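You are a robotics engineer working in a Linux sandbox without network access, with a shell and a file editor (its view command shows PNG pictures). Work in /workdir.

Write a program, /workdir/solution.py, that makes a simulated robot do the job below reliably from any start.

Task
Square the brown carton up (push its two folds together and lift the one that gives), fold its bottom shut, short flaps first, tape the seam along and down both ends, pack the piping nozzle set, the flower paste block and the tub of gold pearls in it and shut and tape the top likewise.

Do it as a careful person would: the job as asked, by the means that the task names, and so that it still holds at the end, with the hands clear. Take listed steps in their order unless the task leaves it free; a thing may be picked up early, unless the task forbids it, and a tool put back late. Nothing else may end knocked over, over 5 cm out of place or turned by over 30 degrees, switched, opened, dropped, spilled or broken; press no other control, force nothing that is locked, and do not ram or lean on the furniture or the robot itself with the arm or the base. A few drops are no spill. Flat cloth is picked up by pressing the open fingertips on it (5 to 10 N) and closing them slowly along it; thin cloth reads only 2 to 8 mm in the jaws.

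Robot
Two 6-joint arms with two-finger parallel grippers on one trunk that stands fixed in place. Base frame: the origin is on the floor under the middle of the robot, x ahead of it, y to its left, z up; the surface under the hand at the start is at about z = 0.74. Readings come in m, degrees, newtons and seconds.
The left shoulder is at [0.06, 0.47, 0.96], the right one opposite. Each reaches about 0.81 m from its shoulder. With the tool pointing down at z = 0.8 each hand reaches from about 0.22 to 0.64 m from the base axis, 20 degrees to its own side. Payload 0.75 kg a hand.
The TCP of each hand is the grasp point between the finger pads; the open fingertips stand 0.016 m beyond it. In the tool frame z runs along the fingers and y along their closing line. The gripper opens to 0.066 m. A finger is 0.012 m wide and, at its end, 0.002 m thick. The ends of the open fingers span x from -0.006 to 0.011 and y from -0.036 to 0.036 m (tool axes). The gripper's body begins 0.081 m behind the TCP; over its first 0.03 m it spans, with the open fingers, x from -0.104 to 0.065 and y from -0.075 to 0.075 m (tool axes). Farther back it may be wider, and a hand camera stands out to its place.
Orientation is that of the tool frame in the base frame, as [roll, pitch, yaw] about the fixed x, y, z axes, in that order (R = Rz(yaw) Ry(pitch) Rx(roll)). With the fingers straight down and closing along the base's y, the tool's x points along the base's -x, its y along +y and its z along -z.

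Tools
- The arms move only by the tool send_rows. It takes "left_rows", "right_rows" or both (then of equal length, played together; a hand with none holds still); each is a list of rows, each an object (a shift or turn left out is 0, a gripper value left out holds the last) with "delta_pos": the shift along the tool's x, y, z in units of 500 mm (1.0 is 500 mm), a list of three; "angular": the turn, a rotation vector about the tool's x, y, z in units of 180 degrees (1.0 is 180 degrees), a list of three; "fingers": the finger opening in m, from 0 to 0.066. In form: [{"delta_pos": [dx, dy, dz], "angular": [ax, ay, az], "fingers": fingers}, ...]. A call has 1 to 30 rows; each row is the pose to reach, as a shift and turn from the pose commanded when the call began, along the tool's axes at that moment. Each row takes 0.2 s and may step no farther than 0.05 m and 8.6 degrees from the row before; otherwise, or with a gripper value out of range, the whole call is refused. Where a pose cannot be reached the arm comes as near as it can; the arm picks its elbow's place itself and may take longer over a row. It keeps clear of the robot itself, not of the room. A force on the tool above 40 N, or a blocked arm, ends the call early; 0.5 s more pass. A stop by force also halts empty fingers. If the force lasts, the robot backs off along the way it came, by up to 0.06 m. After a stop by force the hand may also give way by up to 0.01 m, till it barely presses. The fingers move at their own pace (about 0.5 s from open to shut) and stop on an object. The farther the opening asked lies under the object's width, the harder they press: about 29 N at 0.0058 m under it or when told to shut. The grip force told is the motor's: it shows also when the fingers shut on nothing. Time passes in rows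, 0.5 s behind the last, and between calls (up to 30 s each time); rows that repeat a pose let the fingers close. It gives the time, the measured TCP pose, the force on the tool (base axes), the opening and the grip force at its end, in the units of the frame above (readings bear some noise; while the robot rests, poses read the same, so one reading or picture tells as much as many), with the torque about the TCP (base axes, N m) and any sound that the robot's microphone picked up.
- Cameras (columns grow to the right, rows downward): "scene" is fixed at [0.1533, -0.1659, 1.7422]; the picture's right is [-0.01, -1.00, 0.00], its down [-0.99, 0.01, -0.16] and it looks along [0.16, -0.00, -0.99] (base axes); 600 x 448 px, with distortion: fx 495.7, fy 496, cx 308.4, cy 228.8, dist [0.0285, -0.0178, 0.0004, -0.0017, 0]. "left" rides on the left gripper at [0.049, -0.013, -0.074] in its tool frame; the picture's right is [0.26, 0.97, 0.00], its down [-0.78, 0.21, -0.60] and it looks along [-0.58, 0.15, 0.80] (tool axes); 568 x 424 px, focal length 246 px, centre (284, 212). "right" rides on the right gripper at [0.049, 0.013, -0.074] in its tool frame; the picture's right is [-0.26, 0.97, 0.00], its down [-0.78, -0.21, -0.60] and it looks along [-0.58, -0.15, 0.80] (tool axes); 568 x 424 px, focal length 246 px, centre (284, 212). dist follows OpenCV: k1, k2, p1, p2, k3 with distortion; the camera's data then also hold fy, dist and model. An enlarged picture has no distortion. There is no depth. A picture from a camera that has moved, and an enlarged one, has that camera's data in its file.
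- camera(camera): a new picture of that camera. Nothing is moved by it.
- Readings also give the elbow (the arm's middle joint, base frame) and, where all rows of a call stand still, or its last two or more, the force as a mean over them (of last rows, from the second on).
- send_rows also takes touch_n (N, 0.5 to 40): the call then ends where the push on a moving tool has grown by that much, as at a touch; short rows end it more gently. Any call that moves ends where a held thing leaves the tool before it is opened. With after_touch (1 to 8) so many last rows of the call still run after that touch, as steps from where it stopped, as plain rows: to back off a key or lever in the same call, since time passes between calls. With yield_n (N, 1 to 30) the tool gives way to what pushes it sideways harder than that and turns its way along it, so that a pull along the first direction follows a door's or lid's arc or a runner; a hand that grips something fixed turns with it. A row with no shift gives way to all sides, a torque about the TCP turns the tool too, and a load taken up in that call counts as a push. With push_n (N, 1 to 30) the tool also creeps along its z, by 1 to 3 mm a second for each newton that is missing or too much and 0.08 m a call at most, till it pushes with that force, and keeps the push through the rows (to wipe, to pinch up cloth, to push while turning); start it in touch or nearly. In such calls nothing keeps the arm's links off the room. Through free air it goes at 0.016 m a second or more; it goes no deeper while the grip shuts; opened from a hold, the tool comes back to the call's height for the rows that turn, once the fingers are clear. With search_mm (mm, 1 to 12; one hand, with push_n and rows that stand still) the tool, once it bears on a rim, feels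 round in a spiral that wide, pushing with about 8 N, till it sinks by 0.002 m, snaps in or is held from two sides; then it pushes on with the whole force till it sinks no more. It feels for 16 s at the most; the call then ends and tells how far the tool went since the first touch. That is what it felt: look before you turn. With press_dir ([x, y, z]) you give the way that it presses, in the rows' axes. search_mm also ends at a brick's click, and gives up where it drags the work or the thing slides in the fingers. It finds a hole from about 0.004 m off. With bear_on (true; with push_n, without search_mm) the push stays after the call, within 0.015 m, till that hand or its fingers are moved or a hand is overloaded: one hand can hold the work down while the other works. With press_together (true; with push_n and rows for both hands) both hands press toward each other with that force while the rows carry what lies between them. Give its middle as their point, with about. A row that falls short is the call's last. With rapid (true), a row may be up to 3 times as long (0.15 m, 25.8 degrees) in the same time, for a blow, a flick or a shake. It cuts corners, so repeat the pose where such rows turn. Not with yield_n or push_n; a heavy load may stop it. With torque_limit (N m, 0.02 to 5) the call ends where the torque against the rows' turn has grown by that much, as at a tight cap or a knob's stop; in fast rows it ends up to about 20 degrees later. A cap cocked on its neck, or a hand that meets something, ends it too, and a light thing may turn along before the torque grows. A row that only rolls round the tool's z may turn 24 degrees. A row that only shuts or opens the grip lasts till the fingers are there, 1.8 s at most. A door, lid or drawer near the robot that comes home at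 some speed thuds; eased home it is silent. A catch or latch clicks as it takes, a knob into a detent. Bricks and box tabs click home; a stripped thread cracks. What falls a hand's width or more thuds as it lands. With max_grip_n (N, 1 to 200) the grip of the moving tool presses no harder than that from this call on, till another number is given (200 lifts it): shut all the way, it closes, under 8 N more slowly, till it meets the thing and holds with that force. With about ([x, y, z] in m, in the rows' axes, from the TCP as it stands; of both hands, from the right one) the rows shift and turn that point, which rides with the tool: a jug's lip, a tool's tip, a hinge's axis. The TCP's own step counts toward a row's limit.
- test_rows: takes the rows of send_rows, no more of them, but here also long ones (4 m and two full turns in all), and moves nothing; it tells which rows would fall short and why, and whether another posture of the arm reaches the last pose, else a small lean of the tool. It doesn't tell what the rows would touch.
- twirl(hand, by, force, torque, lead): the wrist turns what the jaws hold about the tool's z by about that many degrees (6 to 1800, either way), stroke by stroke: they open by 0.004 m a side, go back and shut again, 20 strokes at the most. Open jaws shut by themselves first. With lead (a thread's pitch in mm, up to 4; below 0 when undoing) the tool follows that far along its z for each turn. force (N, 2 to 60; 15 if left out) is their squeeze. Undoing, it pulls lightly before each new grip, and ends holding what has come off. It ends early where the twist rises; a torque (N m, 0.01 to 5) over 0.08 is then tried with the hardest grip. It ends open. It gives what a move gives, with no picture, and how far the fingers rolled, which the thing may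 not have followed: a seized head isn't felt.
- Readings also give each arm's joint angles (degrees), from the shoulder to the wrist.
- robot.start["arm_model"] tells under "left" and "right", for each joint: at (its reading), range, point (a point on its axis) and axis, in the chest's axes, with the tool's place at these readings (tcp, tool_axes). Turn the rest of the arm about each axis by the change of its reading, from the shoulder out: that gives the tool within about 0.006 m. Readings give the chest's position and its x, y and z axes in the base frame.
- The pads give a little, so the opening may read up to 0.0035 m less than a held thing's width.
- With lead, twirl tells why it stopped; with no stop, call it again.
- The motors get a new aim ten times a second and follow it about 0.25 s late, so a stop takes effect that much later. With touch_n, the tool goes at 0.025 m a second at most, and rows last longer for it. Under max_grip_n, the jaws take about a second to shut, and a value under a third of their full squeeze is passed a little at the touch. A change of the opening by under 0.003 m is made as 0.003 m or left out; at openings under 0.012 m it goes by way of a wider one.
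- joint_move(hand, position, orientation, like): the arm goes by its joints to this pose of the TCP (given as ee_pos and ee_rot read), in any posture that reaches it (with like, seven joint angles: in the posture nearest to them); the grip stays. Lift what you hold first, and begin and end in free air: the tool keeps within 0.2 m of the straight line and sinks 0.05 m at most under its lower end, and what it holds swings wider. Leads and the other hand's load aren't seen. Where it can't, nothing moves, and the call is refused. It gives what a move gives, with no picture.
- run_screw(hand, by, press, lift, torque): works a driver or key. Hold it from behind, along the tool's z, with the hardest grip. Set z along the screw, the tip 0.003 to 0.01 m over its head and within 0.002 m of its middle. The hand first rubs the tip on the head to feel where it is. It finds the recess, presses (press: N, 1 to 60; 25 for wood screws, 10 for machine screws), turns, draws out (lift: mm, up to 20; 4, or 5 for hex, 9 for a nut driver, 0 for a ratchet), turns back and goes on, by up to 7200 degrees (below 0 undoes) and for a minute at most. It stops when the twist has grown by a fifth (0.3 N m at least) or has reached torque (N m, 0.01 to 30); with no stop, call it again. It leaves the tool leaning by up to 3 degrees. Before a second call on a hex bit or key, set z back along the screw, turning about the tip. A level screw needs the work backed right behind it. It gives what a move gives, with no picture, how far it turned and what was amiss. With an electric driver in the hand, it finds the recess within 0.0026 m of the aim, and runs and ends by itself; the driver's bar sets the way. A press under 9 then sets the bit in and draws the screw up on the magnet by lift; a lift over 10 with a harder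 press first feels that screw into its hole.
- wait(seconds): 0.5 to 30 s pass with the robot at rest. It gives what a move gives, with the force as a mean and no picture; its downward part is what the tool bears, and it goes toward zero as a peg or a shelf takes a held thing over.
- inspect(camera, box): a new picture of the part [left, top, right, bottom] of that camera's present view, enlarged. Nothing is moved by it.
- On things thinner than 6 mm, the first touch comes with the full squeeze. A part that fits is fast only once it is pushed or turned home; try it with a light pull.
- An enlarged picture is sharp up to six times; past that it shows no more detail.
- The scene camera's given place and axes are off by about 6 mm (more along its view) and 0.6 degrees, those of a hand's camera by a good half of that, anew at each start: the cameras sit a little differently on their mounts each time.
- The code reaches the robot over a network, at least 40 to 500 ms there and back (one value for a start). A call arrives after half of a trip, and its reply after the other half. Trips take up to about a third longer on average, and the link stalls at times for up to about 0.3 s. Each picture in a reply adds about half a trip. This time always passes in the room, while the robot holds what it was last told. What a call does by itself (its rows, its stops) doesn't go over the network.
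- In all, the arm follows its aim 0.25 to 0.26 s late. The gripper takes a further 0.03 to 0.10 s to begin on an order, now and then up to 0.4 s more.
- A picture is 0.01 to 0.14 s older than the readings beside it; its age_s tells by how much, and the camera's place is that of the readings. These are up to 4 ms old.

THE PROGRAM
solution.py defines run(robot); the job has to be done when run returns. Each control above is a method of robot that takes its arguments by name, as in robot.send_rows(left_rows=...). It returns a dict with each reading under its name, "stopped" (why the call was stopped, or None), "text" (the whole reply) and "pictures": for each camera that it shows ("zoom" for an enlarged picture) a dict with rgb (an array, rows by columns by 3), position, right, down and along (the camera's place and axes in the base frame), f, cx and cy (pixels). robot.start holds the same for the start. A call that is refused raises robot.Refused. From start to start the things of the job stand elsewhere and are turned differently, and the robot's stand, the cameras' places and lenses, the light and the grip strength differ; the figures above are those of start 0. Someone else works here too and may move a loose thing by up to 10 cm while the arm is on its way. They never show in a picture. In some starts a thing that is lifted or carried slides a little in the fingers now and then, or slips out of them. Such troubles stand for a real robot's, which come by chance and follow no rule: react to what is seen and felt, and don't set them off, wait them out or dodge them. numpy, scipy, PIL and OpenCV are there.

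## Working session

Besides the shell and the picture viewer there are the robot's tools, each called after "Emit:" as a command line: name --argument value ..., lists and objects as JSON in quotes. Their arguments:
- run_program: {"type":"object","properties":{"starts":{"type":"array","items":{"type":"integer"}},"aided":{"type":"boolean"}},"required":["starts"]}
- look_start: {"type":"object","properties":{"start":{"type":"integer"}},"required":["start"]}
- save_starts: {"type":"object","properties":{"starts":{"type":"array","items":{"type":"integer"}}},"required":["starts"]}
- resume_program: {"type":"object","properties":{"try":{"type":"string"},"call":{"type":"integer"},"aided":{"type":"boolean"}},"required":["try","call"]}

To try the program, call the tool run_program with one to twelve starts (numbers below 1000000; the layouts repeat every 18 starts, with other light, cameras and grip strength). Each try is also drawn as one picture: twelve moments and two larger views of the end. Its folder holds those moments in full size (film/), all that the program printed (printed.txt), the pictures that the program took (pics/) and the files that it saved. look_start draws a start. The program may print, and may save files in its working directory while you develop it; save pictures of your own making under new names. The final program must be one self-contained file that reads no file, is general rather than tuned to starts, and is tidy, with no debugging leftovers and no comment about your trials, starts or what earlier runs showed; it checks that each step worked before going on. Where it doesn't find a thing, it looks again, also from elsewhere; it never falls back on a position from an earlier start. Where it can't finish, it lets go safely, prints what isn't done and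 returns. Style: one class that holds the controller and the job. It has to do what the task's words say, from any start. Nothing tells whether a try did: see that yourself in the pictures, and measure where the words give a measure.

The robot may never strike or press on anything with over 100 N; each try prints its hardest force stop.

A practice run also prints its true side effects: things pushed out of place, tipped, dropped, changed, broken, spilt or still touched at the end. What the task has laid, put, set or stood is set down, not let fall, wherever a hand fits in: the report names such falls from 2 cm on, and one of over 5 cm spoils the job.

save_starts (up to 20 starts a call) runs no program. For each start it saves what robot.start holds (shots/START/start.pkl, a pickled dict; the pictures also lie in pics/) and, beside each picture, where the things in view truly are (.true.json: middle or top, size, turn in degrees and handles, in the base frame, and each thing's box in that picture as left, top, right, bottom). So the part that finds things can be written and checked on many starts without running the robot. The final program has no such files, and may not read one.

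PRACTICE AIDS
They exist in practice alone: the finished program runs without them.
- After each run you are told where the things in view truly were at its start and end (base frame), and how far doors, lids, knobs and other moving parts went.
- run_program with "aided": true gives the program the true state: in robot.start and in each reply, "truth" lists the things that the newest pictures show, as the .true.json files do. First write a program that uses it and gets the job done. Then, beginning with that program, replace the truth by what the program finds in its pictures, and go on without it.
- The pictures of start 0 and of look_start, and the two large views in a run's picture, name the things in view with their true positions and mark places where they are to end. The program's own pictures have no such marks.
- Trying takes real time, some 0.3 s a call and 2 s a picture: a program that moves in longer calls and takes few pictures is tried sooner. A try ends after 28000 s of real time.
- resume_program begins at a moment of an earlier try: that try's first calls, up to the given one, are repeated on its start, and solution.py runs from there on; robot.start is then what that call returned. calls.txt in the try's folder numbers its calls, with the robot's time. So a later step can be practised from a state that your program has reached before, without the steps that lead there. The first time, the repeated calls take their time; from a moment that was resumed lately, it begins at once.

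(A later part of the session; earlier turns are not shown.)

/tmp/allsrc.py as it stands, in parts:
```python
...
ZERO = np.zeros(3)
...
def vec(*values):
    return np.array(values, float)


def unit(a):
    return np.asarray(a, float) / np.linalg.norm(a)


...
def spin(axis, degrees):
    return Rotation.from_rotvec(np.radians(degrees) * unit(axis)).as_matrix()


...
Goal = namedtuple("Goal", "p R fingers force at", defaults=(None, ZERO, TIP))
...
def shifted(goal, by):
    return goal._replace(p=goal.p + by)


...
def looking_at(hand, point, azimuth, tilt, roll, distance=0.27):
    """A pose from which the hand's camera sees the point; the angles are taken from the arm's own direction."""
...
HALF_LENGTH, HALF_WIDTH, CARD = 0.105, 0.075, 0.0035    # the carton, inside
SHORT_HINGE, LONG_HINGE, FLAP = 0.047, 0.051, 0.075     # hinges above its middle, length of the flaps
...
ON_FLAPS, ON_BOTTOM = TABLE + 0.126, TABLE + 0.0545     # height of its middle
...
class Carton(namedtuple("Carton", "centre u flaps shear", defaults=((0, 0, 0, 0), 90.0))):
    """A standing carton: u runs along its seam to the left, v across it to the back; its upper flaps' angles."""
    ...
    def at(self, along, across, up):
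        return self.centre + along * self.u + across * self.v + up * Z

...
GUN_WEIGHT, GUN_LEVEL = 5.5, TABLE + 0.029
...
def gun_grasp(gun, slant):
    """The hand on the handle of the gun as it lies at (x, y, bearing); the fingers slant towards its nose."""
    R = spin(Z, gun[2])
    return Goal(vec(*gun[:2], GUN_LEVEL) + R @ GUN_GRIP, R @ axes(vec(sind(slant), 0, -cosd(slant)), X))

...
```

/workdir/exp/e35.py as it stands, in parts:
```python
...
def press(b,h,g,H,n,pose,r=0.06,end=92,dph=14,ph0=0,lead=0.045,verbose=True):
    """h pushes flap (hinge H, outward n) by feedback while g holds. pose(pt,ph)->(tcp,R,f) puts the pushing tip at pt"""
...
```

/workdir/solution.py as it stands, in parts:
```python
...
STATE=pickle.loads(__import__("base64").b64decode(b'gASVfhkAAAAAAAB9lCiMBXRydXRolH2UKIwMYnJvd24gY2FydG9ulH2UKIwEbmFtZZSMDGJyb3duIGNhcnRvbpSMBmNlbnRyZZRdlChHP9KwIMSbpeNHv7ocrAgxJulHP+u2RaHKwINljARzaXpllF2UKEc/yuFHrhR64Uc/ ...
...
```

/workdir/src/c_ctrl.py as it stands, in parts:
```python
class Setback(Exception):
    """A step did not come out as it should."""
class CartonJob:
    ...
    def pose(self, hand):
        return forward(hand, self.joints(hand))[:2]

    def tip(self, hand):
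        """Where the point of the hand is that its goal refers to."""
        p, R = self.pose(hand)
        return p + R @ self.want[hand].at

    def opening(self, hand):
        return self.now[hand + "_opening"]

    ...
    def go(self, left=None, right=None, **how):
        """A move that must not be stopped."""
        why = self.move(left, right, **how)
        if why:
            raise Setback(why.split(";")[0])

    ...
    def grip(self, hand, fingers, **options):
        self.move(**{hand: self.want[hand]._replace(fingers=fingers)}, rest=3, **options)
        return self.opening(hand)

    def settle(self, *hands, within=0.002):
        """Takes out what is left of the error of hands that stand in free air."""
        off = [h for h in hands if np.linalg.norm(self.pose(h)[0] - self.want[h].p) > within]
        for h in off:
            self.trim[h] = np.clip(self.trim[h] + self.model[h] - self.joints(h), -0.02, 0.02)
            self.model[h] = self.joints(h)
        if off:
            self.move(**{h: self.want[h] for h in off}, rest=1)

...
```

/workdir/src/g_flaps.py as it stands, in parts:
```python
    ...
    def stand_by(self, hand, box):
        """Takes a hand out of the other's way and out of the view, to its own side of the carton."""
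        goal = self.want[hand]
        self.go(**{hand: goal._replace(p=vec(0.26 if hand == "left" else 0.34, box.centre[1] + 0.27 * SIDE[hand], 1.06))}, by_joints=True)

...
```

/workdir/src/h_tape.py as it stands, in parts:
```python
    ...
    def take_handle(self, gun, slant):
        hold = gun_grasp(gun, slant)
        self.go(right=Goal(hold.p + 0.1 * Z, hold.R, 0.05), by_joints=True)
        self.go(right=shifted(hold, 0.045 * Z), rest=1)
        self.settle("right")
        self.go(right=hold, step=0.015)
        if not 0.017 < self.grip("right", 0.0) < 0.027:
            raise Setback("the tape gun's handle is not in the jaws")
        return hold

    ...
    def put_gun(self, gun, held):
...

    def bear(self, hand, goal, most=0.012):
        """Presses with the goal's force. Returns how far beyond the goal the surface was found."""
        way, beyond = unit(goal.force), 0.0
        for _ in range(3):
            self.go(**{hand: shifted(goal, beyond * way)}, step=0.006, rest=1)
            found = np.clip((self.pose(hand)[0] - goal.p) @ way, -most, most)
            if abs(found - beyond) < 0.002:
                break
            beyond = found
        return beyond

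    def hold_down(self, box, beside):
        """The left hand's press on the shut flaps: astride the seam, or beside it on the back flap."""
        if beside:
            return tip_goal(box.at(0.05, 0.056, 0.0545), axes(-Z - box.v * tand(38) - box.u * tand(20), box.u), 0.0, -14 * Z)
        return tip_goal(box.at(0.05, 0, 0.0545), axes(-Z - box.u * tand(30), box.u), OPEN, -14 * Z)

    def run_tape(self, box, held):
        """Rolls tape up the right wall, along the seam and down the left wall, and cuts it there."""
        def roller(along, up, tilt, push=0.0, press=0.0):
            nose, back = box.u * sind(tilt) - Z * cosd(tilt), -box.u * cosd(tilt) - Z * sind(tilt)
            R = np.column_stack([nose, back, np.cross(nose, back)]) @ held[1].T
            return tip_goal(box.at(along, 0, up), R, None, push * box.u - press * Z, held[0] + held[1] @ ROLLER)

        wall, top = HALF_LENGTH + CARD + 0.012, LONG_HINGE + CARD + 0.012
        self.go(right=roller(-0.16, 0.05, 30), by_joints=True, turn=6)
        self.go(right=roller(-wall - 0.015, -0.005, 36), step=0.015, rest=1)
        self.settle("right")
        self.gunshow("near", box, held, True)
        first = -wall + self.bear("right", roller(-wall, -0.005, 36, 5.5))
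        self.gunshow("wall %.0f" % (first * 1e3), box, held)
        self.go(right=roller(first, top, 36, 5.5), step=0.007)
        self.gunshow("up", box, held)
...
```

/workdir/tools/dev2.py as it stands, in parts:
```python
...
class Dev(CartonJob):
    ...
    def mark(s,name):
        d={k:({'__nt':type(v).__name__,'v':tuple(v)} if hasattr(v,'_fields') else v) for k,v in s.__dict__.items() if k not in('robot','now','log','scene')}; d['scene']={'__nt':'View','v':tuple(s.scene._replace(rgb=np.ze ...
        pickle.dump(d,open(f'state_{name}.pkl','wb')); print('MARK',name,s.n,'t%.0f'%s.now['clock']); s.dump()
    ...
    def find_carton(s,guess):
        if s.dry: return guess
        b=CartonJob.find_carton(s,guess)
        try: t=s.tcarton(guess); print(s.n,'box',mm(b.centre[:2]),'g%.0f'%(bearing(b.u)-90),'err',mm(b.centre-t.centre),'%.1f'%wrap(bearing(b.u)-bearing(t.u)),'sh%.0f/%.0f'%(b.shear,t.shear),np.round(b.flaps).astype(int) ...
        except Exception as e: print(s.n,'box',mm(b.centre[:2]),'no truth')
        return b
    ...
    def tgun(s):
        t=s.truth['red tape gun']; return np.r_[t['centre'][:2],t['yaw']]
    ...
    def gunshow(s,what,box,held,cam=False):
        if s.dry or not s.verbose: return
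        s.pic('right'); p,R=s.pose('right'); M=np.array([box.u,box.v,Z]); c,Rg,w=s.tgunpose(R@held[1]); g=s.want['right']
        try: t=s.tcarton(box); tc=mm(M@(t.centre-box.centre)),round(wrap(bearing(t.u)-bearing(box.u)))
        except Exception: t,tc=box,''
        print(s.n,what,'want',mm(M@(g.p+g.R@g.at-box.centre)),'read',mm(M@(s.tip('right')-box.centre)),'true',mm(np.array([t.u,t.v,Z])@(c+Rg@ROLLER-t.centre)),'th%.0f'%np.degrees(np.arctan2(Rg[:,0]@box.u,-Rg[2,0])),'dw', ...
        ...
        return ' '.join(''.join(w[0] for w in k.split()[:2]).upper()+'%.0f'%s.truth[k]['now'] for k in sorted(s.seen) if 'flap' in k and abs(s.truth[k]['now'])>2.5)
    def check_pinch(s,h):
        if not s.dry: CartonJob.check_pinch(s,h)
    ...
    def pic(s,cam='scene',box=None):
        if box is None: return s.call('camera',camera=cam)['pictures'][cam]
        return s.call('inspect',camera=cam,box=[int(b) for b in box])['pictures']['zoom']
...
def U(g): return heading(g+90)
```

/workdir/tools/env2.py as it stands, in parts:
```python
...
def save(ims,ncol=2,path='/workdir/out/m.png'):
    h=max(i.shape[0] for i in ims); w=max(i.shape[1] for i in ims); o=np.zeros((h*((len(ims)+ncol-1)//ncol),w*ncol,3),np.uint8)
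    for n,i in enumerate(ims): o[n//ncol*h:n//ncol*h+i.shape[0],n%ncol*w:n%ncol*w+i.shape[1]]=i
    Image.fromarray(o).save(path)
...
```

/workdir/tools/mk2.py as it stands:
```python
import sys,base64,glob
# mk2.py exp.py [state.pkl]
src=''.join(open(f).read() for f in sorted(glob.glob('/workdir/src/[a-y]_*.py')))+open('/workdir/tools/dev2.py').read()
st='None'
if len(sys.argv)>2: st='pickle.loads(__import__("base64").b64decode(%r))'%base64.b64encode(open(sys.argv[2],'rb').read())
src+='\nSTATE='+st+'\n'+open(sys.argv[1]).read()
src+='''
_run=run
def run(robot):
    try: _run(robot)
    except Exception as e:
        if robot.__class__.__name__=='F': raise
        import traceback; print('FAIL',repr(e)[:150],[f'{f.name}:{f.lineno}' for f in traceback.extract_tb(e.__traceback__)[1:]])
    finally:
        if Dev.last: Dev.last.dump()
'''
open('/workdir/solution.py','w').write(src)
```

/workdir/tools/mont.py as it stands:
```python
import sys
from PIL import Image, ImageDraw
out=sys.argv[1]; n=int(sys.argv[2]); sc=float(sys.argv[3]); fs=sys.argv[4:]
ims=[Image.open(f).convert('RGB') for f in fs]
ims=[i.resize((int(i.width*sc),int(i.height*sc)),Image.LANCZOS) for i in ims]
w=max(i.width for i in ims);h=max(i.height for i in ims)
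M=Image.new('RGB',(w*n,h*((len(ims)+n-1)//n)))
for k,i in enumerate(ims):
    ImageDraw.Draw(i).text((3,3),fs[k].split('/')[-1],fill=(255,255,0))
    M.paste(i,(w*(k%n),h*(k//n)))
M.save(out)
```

View /workdir/out/m.png

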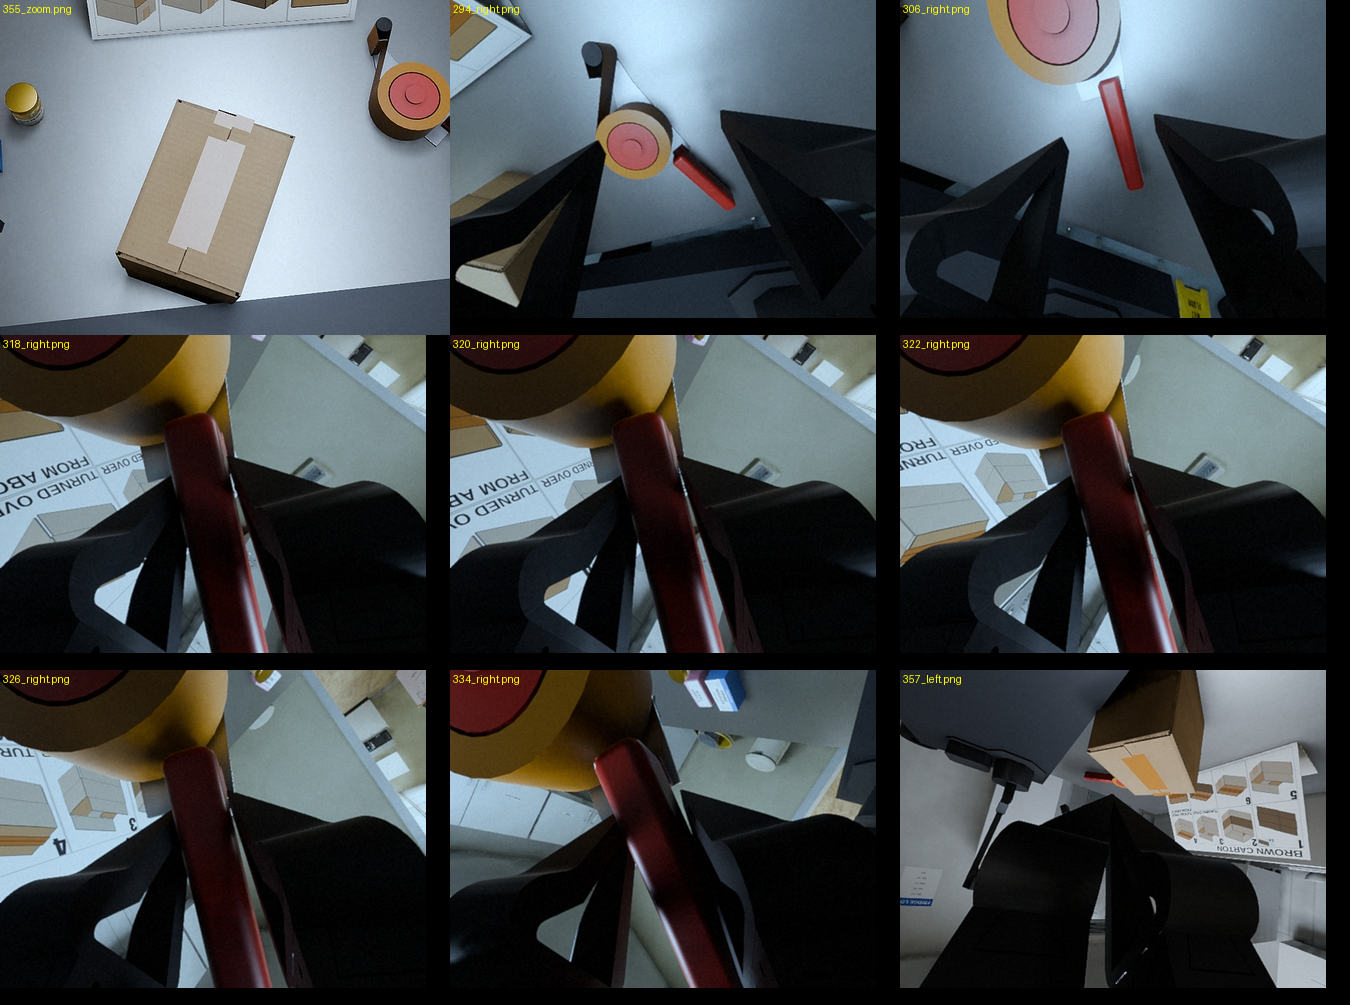

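```bash
cd /workdir && ls runs | tr '\n' ' '; ls runs/038*/pics | tail -12; cat runs/036*/printed.txt | cut -c1-200 | head -40; echo; cat runs/037*/printed.txt | cut -c1-200 | head -40
```

```text
002_start6 003_start6 004_start6 005_start15 006_start15 007_start15 008_start15 009_start15 010_start15 011_start15 012_start15 013_start15 014_start15 015_start15 016_start15 017_start15 018_start15 019_start15 020_start15 021_start15 022_start15 023_start15 024_start15 025_start15 026_start15 027_start15 028_start15 029_start15 030_start15 031_start15 032_start15 033_start15 034_start15 035_start15 036_start15 037_start15 038_start15 039_start15 040_start15 041_start15 042_start15 043_start15 044_start1 044_start12 044_start15 044_start9 045_start0 045_start10 045_start12 045_start13 045_start15 045_start16 045_start2 045_start7 045_start8 046_start10 047_start10 047_start16 047_start7 048_start10 049_start10 050_start10 051_start10 052_start10 286_scene.json
286_scene.png
288_scene.json
288_scene.png
290_scene.json
290_scene.png
292_scene.json
292_scene.png
294_scene.json
294_scene.png
296_scene.json
296_scene.png
  !! 163 ['heard: rip']
163 (-0.112, 0.065, 35, 5) roller [-80.   5.  78.] th 40 o21.6 L [ 63. -14.  70.]
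164 (-0.112, 0.085, 35, 1) roller [-104.    3.   91.] th 37 o21.8 L [ 63. -14.  70.]
   inhand tcp [-34. -16.  -6.] dw [-1.   0.4  0.9] droller [-1. -2. -6.]
166 (-0.098, 0.066, 25, 1, -8) roller [-103.   -3.   60.] th 25 o21.8 L [ 63. -14.  70.]
  !! 167 ['heard: rip']
167 (-0.07, 0.066, 15, 2, -9) roller [-67.  -5.  61.] th 15 o21.8 L [ 63. -14.  70.]
  !! 168 ['heard: rip']
168 (-0.04, 0.066, 10, 2, -9) roller [-35.  -4.  62.] th 10 o21.8 L [ 63. -14.  70.]
   T BBF=90.3 FBF=90.3 LBF=90.0 LW=87.7 RBF=90.0 carton[316 -93 866]y-30t90 pe gun[ 455  -85 1055]y149t90
   inhand tcp [-36. -20.  -5.] dw [ 1.4  1.1 -3.9] droller [-4.  8.  3.]
MARK b 170
  !! 171 ['heard: rip']
171 (-0.04, 0.066, 10, 0, -9) roller [-39.  -3.  64.] th 10 o22.1 L [ 63. -13.  91.]
   T BBF=90.3 FBF=90.3 LBF=90.0 LW=87.7 RBF=90.0 carton[316 -94 866]y-30t90 pe gun[ 457  -87 1060]y151t90
173 (-0.04, 0.066, 10, 0, -9) roller [-44.  -4.  64.] th 9 o22.1 L [62. 61. 73.]
   T BBF=90.3 BTF=-2.9 FBF=90.3 LBF=90.0 LW=87.7 RBF=90.0 carton[ 313 -100  866]y-30t90 pe gun[ 458  -88 1061]y152t90
MARK c 175
  !! 176 ['heard: rip, rip, rip']
176 (0.02, 0.066, -15, 2, -9) roller [25. -0. 65.] th -14 o21.6 L [62. 60. 72.]
  !! 177 ['heard: rip, rip, rip']
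177 (0.095, 0.066, -45, 2, -8) roller [110.   2.  54.] th -43 o21.8 L [61. 60. 73.]
   T BBF=90.3 BTF=-3.9 FBF=90.3 LBF=90.1 LW=87.6 RBF=90.0 carton[ 312 -101  866]y-30t90 pe gun[ 223   46 1063]y-32t91
   inhand tcp [-46. -29.  -6.] dw [ 2.6 -1.8  4.7] droller [ 19. -18.   8.]
MARK d 178

  !! 179 ['heard: rip']
179 (0.1, 0.066, -52, 1, -7) roller [104.   3.  63.] th -51 o21.6 L [62. 69. 72.] q [ 98.  27.  72. -66.  70.  33.]
180 (0.112, 0.066, -55, 1, -5) roller [123.   1.  53.] th -53 o21.6 L [62. 69. 72.] q [101.  31.  70. -68.  73.  35.]
181 (0.122, 0.06, -57, 0, -2) roller [119.   2.  61.] th -58 o21.6 L [62. 69. 72.] q [102.  34.  67. -70.  76.  32.]
  !! 182 ['heard: rip']
182 (0.117, 0.042, -60, -5.5, 0) roller [106.   1.  65.] th -65 o21.8 L [58. 72. 73.] q [102.  35.  69. -74.  76.  30.]
   inhand tcp [-48. -28.  -5.] dw [-0.5 -0.1 -3. ] droller [ -4.   2. -11.]
MARK a 183
184 (0.117, 0.025, -60, -5.5, 0) roller [107.   4.  64.] th -67 o21.8 L [58. 72. 73.] q [103.  36.  70. -76.  76.  31.]
185 (0.117, 0.0, -60, -5.5, 0) roller [113.   7.  54.] th -70 o21.8 L [57. 72. 73.] q [104.  38.  72. -78.  75.  31.]
   T BBF=90.3 FBF=90.3 LBF=90.0 LW=87.6 RBF=90.0 carton[ 321 -101  866]y-29t90 pe gun[ 157   78 1016]y-29t87
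   inhand tcp [-49. -26.  -5.] dw [-1.  -2.3  1. ] droller [-1. -7. -1.]
MARK b 186
187 (0.117, 0.0, -50, -5, 0) roller [112.   7.  48.] th -58 o22.1 L [57. 72. 73.] q [101.  28.  79. -74.  67.  37.]
188 (0.117, 0.0, -42, -5, 0) roller [108.   8.  50.] th -50 o21.8 L [57. 72. 73.] q [ 98.  22.  82. -69.  61.  38.]
  !! 189 ['heard: rip, snap']
189 (0.117, 0.0, -35, -5, 0) roller [95.  3. 26.] th -41 o22.3 L [57. 72. 73.] q [ 93.  18.  86. -64.  56.  41.]
190 (0.117, 0.0, -28, -5, 0) roller [98.  4. 25.] th -33 o22.3 L [57. 72. 73.] q [ 89.  13.  89. -58.  49.  41.]
   inhand tcp [-40. -33.  -3.] dw [ 1.6 -5.2 -7.3] droller [-25.  -2.   2.]
MARK c 191
192 (0.15, 0.0, -30, 0, 0) roller [142.   6.   7.] th -32 o21.6 L [57. 72. 73.] q [ 93.  19.  84. -59.  54.  45.]
193 (0.16, 0.1, -30, 0, 0) roller [155.   4. 105.] th -31 o21.6 L [57. 72. 73.] q [ 94.  19.  64. -49.  66.  28.]
194 (-0.05, 0.16, 0, 0, 0) roller [-57.   5. 165.] th -0 o21.6 L [57. 72. 73.] q [ 42.   9.  61.  17.  60. -19.]
   T BBF=90.3 FBF=90.2 LBF=90.1 LW=87.6 RBF=90.0 carton[ 322 -102  866]y-29t90 pe gun[ 440  -88 1187]y-155t85
MARK d 199
```

```bash
cd /workdir && ls runs/043*/pics | head -8;  ls runs/037*/pics | tail; python3 - <<'E'
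from PIL import Image
import glob
fs=sorted(glob.glob('runs/038_start15/pics/*scene.png'))[-1]
im=Image.open(fs).crop((240,110,440,300)).resize((800,760),Image.LANCZOS); im.save('out/a.png')
im=Image.open('start0/pics/000_scene.png'); print(im.size)
E
ls runs/044_start15/pics | tail -8
```

```text
284_zoom.json
284_zoom.png
285_scene.json
285_scene.png
290_left.json
290_left.png
299_scene.json
299_scene.png
242_scene.json
242_scene.png
247_scene.json
247_scene.png
251_scene.json
251_scene.png
254_left.json
254_left.png
255_zoom.json
255_zoom.png
(600, 448)
067_right.json
067_right.png
069_right.json
069_right.png
072_right.json
072_right.png
074_right.json
074_right.png
```

View /workdir/out/a.png

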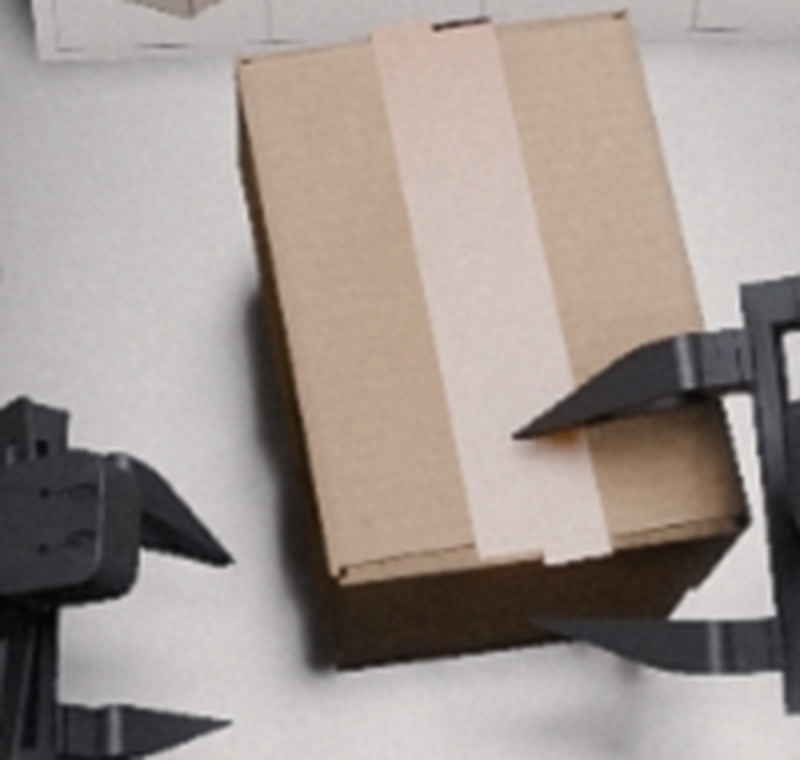

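```bash
cd /workdir
python3 - <<'E'
import re
s=open('src/h_tape.py').read()
a=s.index('    def bear(self'); b=s.index('    def hold_down')
s=s[:a]+'''    def bear(self, hand, goal, most=0.014):
        """Presses with the goal's force. Returns how far beyond the goal the surface was found."""
        way, beyond = unit(goal.force), 0.0
        for _ in range(3):
            self.go(**{hand: shifted(goal, beyond * way)}, step=0.006, rest=1)
            found = np.clip((self.tip(hand) - goal.p - goal.R @ goal.at) @ way, -most, most)
            if abs(found - beyond) < 0.002:
                break
            beyond = found
        return found

'''+s[b:]
a=s.index('        wall, top = HALF')
s=s[:a]+'''        def place():
            return (self.tip("right") - box.centre) @ np.column_stack([box.u, Z])

        wall, top = HALF_LENGTH + CARD + 0.011, LONG_HINGE + CARD + 0.011
        self.go(right=roller(-0.16, 0.05, 30), by_joints=True, turn=6)
        self.go(right=roller(-wall - 0.015, 0.0, 36), step=0.015, rest=1)
        self.settle("right")
        first = -wall + self.bear("right", roller(-wall, 0.0, 36, 5.5))
        self.gunshow("wall %.0f" % (first * 1e3), box, held)
        for up in np.arange(top - 0.012, top + 0.03, 0.006):
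            self.go(right=roller(first, up, 36, 6), step=0.007)
            self.gunshow("up", box, held)
            if place()[0] > first + 0.008:
                break
        top = place()[1]
        self.go(right=[roller(first + 0.016, top + 0.002, 33, 4, 1), roller(first + 0.022, top, 28, 3, 8)], step=0.006, rest=1)
        self.gunshow("top %.0f" % (top * 1e3), box, held)
        self.go(right=[roller(-0.07, place()[1], 17, 2, 8.5), roller(-0.04, place()[1], 10, 2, 8.5)], step=0.008)
        top = place()[1]
        self.go(right=roller(-0.04, top, 10, 0, 8.5))
        beside = self.hold_down(box, True)
        self.go(left=[Goal(self.want["left"].p + 0.02 * Z, self.want["left"].R), shifted(beside._replace(force=ZERO), 0.025 * Z)], step=0.02)
        self.go(left=beside, step=0.01)
        self.gunshow("mid", box, held)
        for along, tilt in ((0.0, 0), (0.04, -9), (0.075, -16), (0.097, -20)):
            self.go(right=roller(along, place()[1], tilt, 2, 8), step=0.009)
            self.gunshow("on", box, held)
        self.go(right=[roller(0.097, place()[1], -25, 0, 3), roller(0.097, place()[1], -55, 0, 3)], turn=5)
        self.gunshow("end", box, held)
        top = place()[1]
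        self.go(right=[roller(wall + 0.006, top, -56, 1, 2), roller(wall + 0.012, top - 0.014, -57), roller(wall + 0.006, top - 0.028, -58)], step=0.007)
        self.gunshow("over", box, held)
        last = wall - self.bear("right", roller(wall, top - 0.028, -58, -5.5))
        self.gunshow("last %.0f" % (last * 1e3), box, held)
        self.go(right=roller(last, top - 0.07, -58, -5.5), step=0.007)
        self.gunshow("down", box, held, True)
        self.heard = ""
        for tilt in (-44, -36, -28):
            self.go(right=roller(last, top - 0.07, tilt, -5), turn=3)
            if "snap" in self.heard:
                break
        self.gunshow("cut", box, held)
        self.go(right=[roller(0.15, 0.0, -30), roller(0.16, 0.1, -25), roller(0.05, 0.16, -15), roller(-0.1, 0.16, 5)], step=0.022)
'''
s=s.replace('''        if not 0.017 < self.grip("right", 0.0) < 0.027:
            raise Setback("the tape gun's handle is not in the jaws")
''','''        self.grip("right", 0.0)
        self.check_grip("right", 0.017, 0.027, "the tape gun's handle")
''')
open('src/h_tape.py','w').write(s)
s=open('src/c_ctrl.py').read()
s=s.replace('''    def settle(self''','''    def check_grip(self, hand, least, most, what):
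        if not least < self.opening(hand) < most:
            raise Setback(f"{what} is not in the jaws")

    def settle(self''')
open('src/c_ctrl.py','w').write(s)
s=open('tools/dev2.py').read()
s=s.replace('''    def check_pinch(s,h):''','''    def check_grip(s,*a):
        if not s.dry: CartonJob.check_grip(s,*a)
    def check_pinch(s,h):''')
s=s.replace("s.pic('right'); p,R=s.pose('right'); M=","s.pic(); s.pic('right') if 'red tape gun' not in s.seen else 0; p,R=s.pose('right'); M=")
open('tools/dev2.py','w').write(s)
E
cat > x/g6.py <<'E'
def run(robot):
    b=Dev(robot,STATE); box=Carton(vec(.34,-.036,ON_FLAPS),U(55),(90,)*4); gun=vec(.417,-.359,40)
    hold,R=gun_grasp(gun,35),spin(Z,gun[2]); held=hold.R.T@(vec(*gun[:2],GUN_LEVEL)-hold.p),hold.R.T@R
    b.run_tape(box,held); b.put_gun(gun,held); b.pic(); print(b.tgun())
    b.go(left=[Goal(b.want['left'].p+0.03*Z,b.want['left'].R),Goal(b.want['left'].p+0.08*Z+0.03*box.v,b.want['left'].R)]); b.stand_by('left',box)
    box=b.find_carton(box); b.mark('j')
    for h,m in (('left',1),('right',-1)):
        g=looking_at(h,box.at(0.108*m,0,0.02),0,45,0,0.2); b.go(**{h:g},by_joints=True); b.pic(h); b.stand_by(h,box)
E
cat src/g_flaps.py; python3 tools/mk2.py x/g6.py runs/052_start10/state_i.pkl && python3 tools/dry2.py runs/052_start10 269 | tail -20
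```

```text
    # ------------------------------------------------------------ the flaps

    def check_pinch(self, hand):
        if not 0.0008 < self.opening(hand) < 0.012:
            raise Setback(f"the {hand} hand does not hold the flap")

    def pinch_pose(self, box, flap, angle, radius=0.056, fingers=None):
        """A hand astride a flap, leaning along it so that the gripper's housing is lifted clear."""
        along, lean = {FRONT: (-0.045, -25), BACK: (0.045, 25), LEFT: (0.0, -15)}[flap]
        out = box.hinge(flap)[1]
        side = box.v if flap == LEFT else box.u
        R = axes((out * sind(angle) - Z * cosd(angle)) * cosd(lean) - side * sind(lean), np.sign(lean) * side)
        return Goal(box.on_flap(flap, angle, radius, along + (radius - 0.056) * tand(lean)), R, fingers)

    def pinch(self, hand, box, flap):
        angle = box.flaps[flap]
        self.go(**{hand: self.pinch_pose(box, flap, angle, 0.135, 0.055)}, by_joints=True)
        self.go(**{hand: self.pinch_pose(box, flap, angle)}, step=0.02)
        self.grip(hand, 0.0)
        self.check_pinch(hand)

    def let_go(self, hand, box, flap):
        """Opens a pinch and draws the hand off the flap."""
        self.grip(hand, 0.045)
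        self.go(**{hand: shifted(self.want[hand], -0.075 * self.want[hand].R[:, 2])}, step=0.025)

    def stand_by(self, hand, box):
        """Takes a hand out of the other's way and out of the view, to its own side of the carton."""
        goal = self.want[hand]
        self.go(**{hand: goal._replace(p=vec(0.26 if hand == "left" else 0.34, box.centre[1] + 0.27 * SIDE[hand], 1.06))}, by_joints=True)

    def start_fold(self, box):
        """Bends the left short flap in by a pinch, which keeps the limp tube from shearing."""
        self.pinch("right", box, LEFT)
        self.go(right=[self.pinch_pose(box, LEFT, angle) for angle in (15, 30, 45, 55)], step=0.012, turn=5, rest=2)
        self.show("55", 0)
        self.go(right=[self.pinch_pose(box, LEFT, angle) for angle in (40, 22)], step=0.015)
        self.let_go("right", box, LEFT)
        return box.folded(LEFT, 22)

    def press_flap(self, hand, box, flap, end, finger):
        """Pushes a flap down as fast as it follows, while the other hand keeps the carton in its place.
        finger(angle, off) is the pushing hand's goal. Returns the carton and the angle reached."""
        holder = "left" if hand == "right" else "right"
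        (hinge, out), held, angle = box.hinge(flap), self.pose(holder)[0], box.flaps[flap]
        self.go(**{hand: [finger(angle, 0.02), finger(angle, 0.006)]}, step=0.015)
        angles = []
        while True:
            drift, lead = level(self.pose(holder)[0] - held), self.want[hand].p - self.pose(hand)[0]
            arm = self.tip(hand) - hinge - drift
            radius = max(0.01, np.hypot(arm @ out, arm[2]))
            angles.append(90 + wrap(np.degrees(np.arctan2(-arm @ out, arm[2]) + np.arcsin(0.0045 / radius)) - 90))
            self.trace(angles[-1], radius, drift @ out, lead)
            if angles[-1] > end - 1 or np.linalg.norm(lead) > 0.02 and angles[-1] < max(angles[:-2], default=-90) + 4 or len(angles) > 20:
                return box._replace(centre=box.centre + drift), angles[-1]
            goal = finger(min(angles[-1] + 16, end + 3), 0.0045)
            self.go(**{hand: shifted(goal, 0.5 * drift + lead * min(1.0, 0.045 / (np.linalg.norm(lead) + 1e-9))),
                       holder: shifted(self.want[holder], -0.5 * drift)}, step=0.012)

    def fold_short(self, box, flap, deepest, hold=15):
        """While the other hand holds a long flap, pokes a short flap well past shut, so that it stays down."""
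        hand, holder = ("left", "right") if flap == LEFT else ("right", "left")
        s, out, holding = -SIDE[hand], box.hinge(flap)[1], self.want[holder]

        def poke(angle, off):
            radius, along, tilt, lean = (np.interp(angle, (30, 75, 115, 150), column) for column in (
                (0.06, 0.058, 0.048, 0.043), (0.048, 0.04, 0.025, 0.025), (18, 20, 10, -3), (32, 18, 14, 14)))
            R = axes(-Z - out * tand(tilt) + s * box.v * tand(lean), -s * box.v)
            return tip_goal(box.on_flap(flap, angle, radius, s * along, off), R, 0.0)

        self.go(**{hand: shifted(poke(box.flaps[flap], 0.03), 0.04 * Z)}, by_joints=True)
        angle = self.press_flap(hand, box, flap, deepest, poke)[1]
        self.show("poke", 0)
        self.call("wait", seconds=hold)
        self.go(**{hand: [poke(angle - 30, 0.0045), poke(80, 0.006), shifted(poke(80, 0.006), 0.08 * Z)], holder: holding}, step=0.02)
        self.check_pinch(holder)
        return box.folded(flap, 0.62 * angle - 2)

    def fold_long(self, box):
        """The right hand pushes the front flap down and holds it, the left the back flap; it stays astride the seam."""
        def pusher(flap, R, radius, along):
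            finger = TIP + 0.0335 * Y * np.sign(R[:, 1] @ box.v)
            return lambda angle, off: tip_goal(box.on_flap(flap, angle, radius, along, off), R, OPEN, at=finger)

        front = pusher(FRONT, axes(-Z + box.v * tand(17) + box.u * tand(12), box.u), 0.06, -0.02)
        self.go(right=shifted(front(box.flaps[FRONT], 0.03), 0.05 * Z), by_joints=True)
        box, angle = self.press_flap("right", box, FRONT, 90, front)
        if angle < 80:
            raise Setback("the front flap does not go down")
        self.grip("left", OPEN)
        box, angle = self.press_flap("left", box, BACK, 90, pusher(BACK, axes(-Z - box.u * tand(30), box.u), 0.047, 0.05))
        if angle < 80:
            raise Setback("the back flap does not go down")
        self.go(right=[shifted(Goal(*self.pose("right")), by) for by in (0.05 * Z - 0.01 * box.v, 0.12 * (Z - box.u) - 0.05 * box.v)])
        return box._replace(flaps=(90,) * 4)
dry ok, calls to 307 sim s 92
```

Emit:
resume_program --try "052_start10" --call 269 --aided true

```text
start 10: the program ran to its end; ended at 665 s after 56 calls; force stops 0; side effects: none; picture: runs/053_start10/film.png
truly, at the start (base frame, m): brown carton middle [0.352, -0.018, 0.742], turned -100.0 degrees; piping nozzle set middle [0.284, 0.248, 0.76], turned 39.0 degrees; brown carton inside top [0.308, -0.01, 0.818], turned -100.0 degrees; flower paste block middle [0.398, 0.242, 0.757], turned -127.0 degrees; tub of gold pearls middle [0.494, 0.216, 0.772], turned -70.0 degrees; brown carton left wall middle [0.357, 0.012, 0.748], turned to 2.0 degrees (shut 90.0, open 0.0); brown carton left bottom flap middle [0.274, 0.027, 0.748], turned to 0.0 degrees (shut 90.0, open 0.0); brown carton left top flap middle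 [0.441, -0.004, 0.748], turned to 0.0 degrees (shut 90.0, open 0.0); brown carton front bottom flap middle [0.264, -0.001, 0.742], turned to 0.0 degrees (shut 90.0, open 0.0); brown carton front top flap middle [0.439, -0.034, 0.742], turned to 0.0 degrees (shut 90.0, open 0.0); brown carton back wall middle [0.324, -0.165, 0.751], turned to 178.0 degrees (shut 90.0, open 0.0); brown carton back bottom flap middle [0.237, -0.149, 0.751], turned to 0.0 degrees (shut 90.0, open 0.0); brown carton back top flap middle [0.412, -0.181, 0.751], turned to 0.0 degrees (shut 90.0, open 0.0); carton leaflet middle [0.708, -0.068, 0.873], turned -92.0 degrees; red tape gun middle [0.389, -0.362, 0.769], turned 20.0 degrees
truly, at the end (base frame, m): brown carton middle [0.301, -0.102, 0.866], turned -34.0 degrees; piping nozzle set middle [0.438, 0.342, 0.76], turned 91.0 degrees; brown carton inside top [0.344, -0.038, 0.911], turned -34.0 degrees; flower paste block middle [0.518, 0.343, 0.757], turned -89.0 degrees; tub of gold pearls middle [0.505, 0.251, 0.772], turned -70.0 degrees; brown carton front bottom flap middle [0.322, -0.07, 0.917], turned to 90.2 degrees (shut 90.0, open 0.0); brown carton left bottom flap middle [0.286, 0.001, 0.913], turned to 90.0 degrees (shut 90.0, open 0.0); brown carton right bottom flap middle [0.399, -0.076, 0.912], turned to 91.9 degrees (shut 90.0, open 0.0); brown carton left wall middle [0.254, 0.022, 0.866], turned to 90.9 degrees (shut 90.0, open 0.0); brown carton back bottom flap middle [0.363, -0.005, 0.917], turned to 90.3 degrees (shut 90.0, open 0.0); brown carton right wall middle [0.432, -0.097, 0.866], turned to 90.9 degrees (shut 90.0, open 0.0); red tape gun middle [0.42, -0.358, 0.769], turned 40.0 degrees; brown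 carton back wall middle [0.384, 0.027, 0.866], turned to 89.1 degrees (shut 90.0, open 0.0); brown carton front top flap middle [0.301, -0.102, 0.778], turned to 0.7 degrees (shut 90.0, open 0.0); brown carton left top flap middle [0.254, 0.022, 0.782], turned to 0.0 degrees (shut 90.0, open 0.0); brown carton back top flap middle [0.384, 0.026, 0.778], turned to 1.5 degrees (shut 90.0, open 0.0)
truly, parts that move: brown carton left wall turns from 90 (shut) to 0 (open) degrees: 2 at the start, 2 to 91 on the way, 90.9 at the end; brown carton left bottom flap turns from 90 (shut) to 0 (open) degrees: 0 at the start, 0 to 90.3 on the way, 90 at the end; brown carton left top flap turns from 90 (shut) to 0 (open) degrees: 0 at the start, 0 to 0 on the way, 0 at the end; brown carton front bottom flap turns from 90 (shut) to 0 (open) degrees: 0 at the start, 0 to 90.4 on the way, 90.2 at the end; brown carton front top flap turns from 90 (shut) to 0 (open) degrees: 0 at the start, 0 to 3.3 on the way, 0.7 at the end; brown carton back wall turns from 90 (shut) to 0 (open) degrees: 178 at the start, 89 to 178 on the way, 89.1 at the end; brown carton back bottom flap turns from 90 (shut) to 0 (open) degrees: 0 at the start, 0 to 90.3 on the way, 90.3 at the end; brown carton back top flap turns from 90 (shut) to 0 (open) degrees: 0 at the start, 0 to 1.5 on the way, 1.5 at the end
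274 wall -113 want [-115    0    0] read [-113   -6    3] true [-117   -6  -10] th35 dw [1. 1. 3.] o22.1 box [ 0 -4  0] -1
  !! 275 ['heard: rip, rip']
276 up want [-113    0   53] read [-107   -7   54] true [-118   -8   35] th32 dw [1. 1. 6.] o22.7 box [ 1 -4  0] -1
278 up want [-113    0   60] read [-107   -8   59] true [-120   -9   37] th32 dw [0. 1. 6.] o22.7 box [ 1 -4  0] -1
280 up want [-113    0   66] read [-107   -8   63] true [-119   -9   44] th32 dw [0. 1. 6.] o22.7 box [ 1 -4  0] -1
  !! 281 ['heard: rip']
282 up want [-113    0   72] read [-104   -6   76] true [-110   -8   61] th34 dw [-0.  1.  4.] o22.7 box [ 1 -4  0] -1
  !! 283 ['heard: rip']
284 top 76 want [-91   0  76] read [-76  -7  70] true [-71  -7  65] th31 dw [ 1.  2. -1.] o21.8 box [ 0 -4  0] -1
  !! 285 ['heard: rip, rip']
289 mid want [-40   0  70] read [-36  -7  69] true [-31  -9  64] th13 dw [ 0.  1. -3.] o22.1 box [ 0 -5  0] -1
  !! 290 ['heard: rip']
291 on want [ 0  0 69] read [10 -5 69] true [14 -8 64] th5 dw [-0. -0. -3.] o22.1 box [ 0 -5  0] -1
  !! 292 ['heard: rip']
293 on want [40  0 69] read [49 -2 69] true [52 -4 63] th-4 dw [ 2. -0. -3.] o22.1 box [ 0 -5  0] -1
  !! 294 ['heard: rip']
295 on want [75  0 69] read [79 -2 69] true [73 -4 63] th-15 dw [ 2. -1. -1.] o21.8 box [ 0 -5  0] -1
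  !! 296 ['heard: rip']
297 on want [97  0 69] read [104  -3  68] true [99 -7 63] th-18 dw [-0. -1. -1.] o21.8 box [ 0 -5  0] -1
  !! 298 ['heard: rip']
299 end want [97  0 68] read [97 -4 65] true [88 -8 62] th-54 dw [ 1. -1. -1.] o21.8 box [ 0 -5  0] -1
  !! 300 ['heard: rip']
301 over want [125   0  37] read [132  -1  43] true [121  -5  41] th-58 dw [ 0. -1. -1.] o21.8 box [ 0 -5  0] -1
  !! 302 ['heard: rip']
305 last 110 want [112   0  37] read [110  -6  42] true [122 -10  21] th-51 dw [ 2. -2. -9.] o23.7 box [-2 -4  0] 0
307 down want [110   0  -5] read [107  -7   8] true [122 -15 -15] th-51 dw [  4.  -4. -10.] o24.0 box [-2 -4  0] 0
  !! 308 ['heard: snap']
309 cut want [110   0  -5] read [103  -5   8] true [127 -15 -12] th-38 dw [  5.  -4. -11.] o24.3 box [-3 -3  0] 0
[ 0.42  -0.358 40.   ]
319 box [345 -33] g57 err [2 5 0] 0.7 sh91/91 [90 90 90 90] s0.87 BB90 FB90 LB90 RB92
MARK j 319 t653
```

```bash
cd /workdir && P=runs/053_start10/pics; ls $P | grep png | tail -5; python3 tools/mont.py out/m.png 3 0.8 $(ls $P/*zoom.png | tail -1) $(ls $P/*left.png | tail -1) $(ls $P/*right.png | tail -1)
```

```text
357_scene.png
364_scene.png
367_zoom.png
369_left.png
372_right.png
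```

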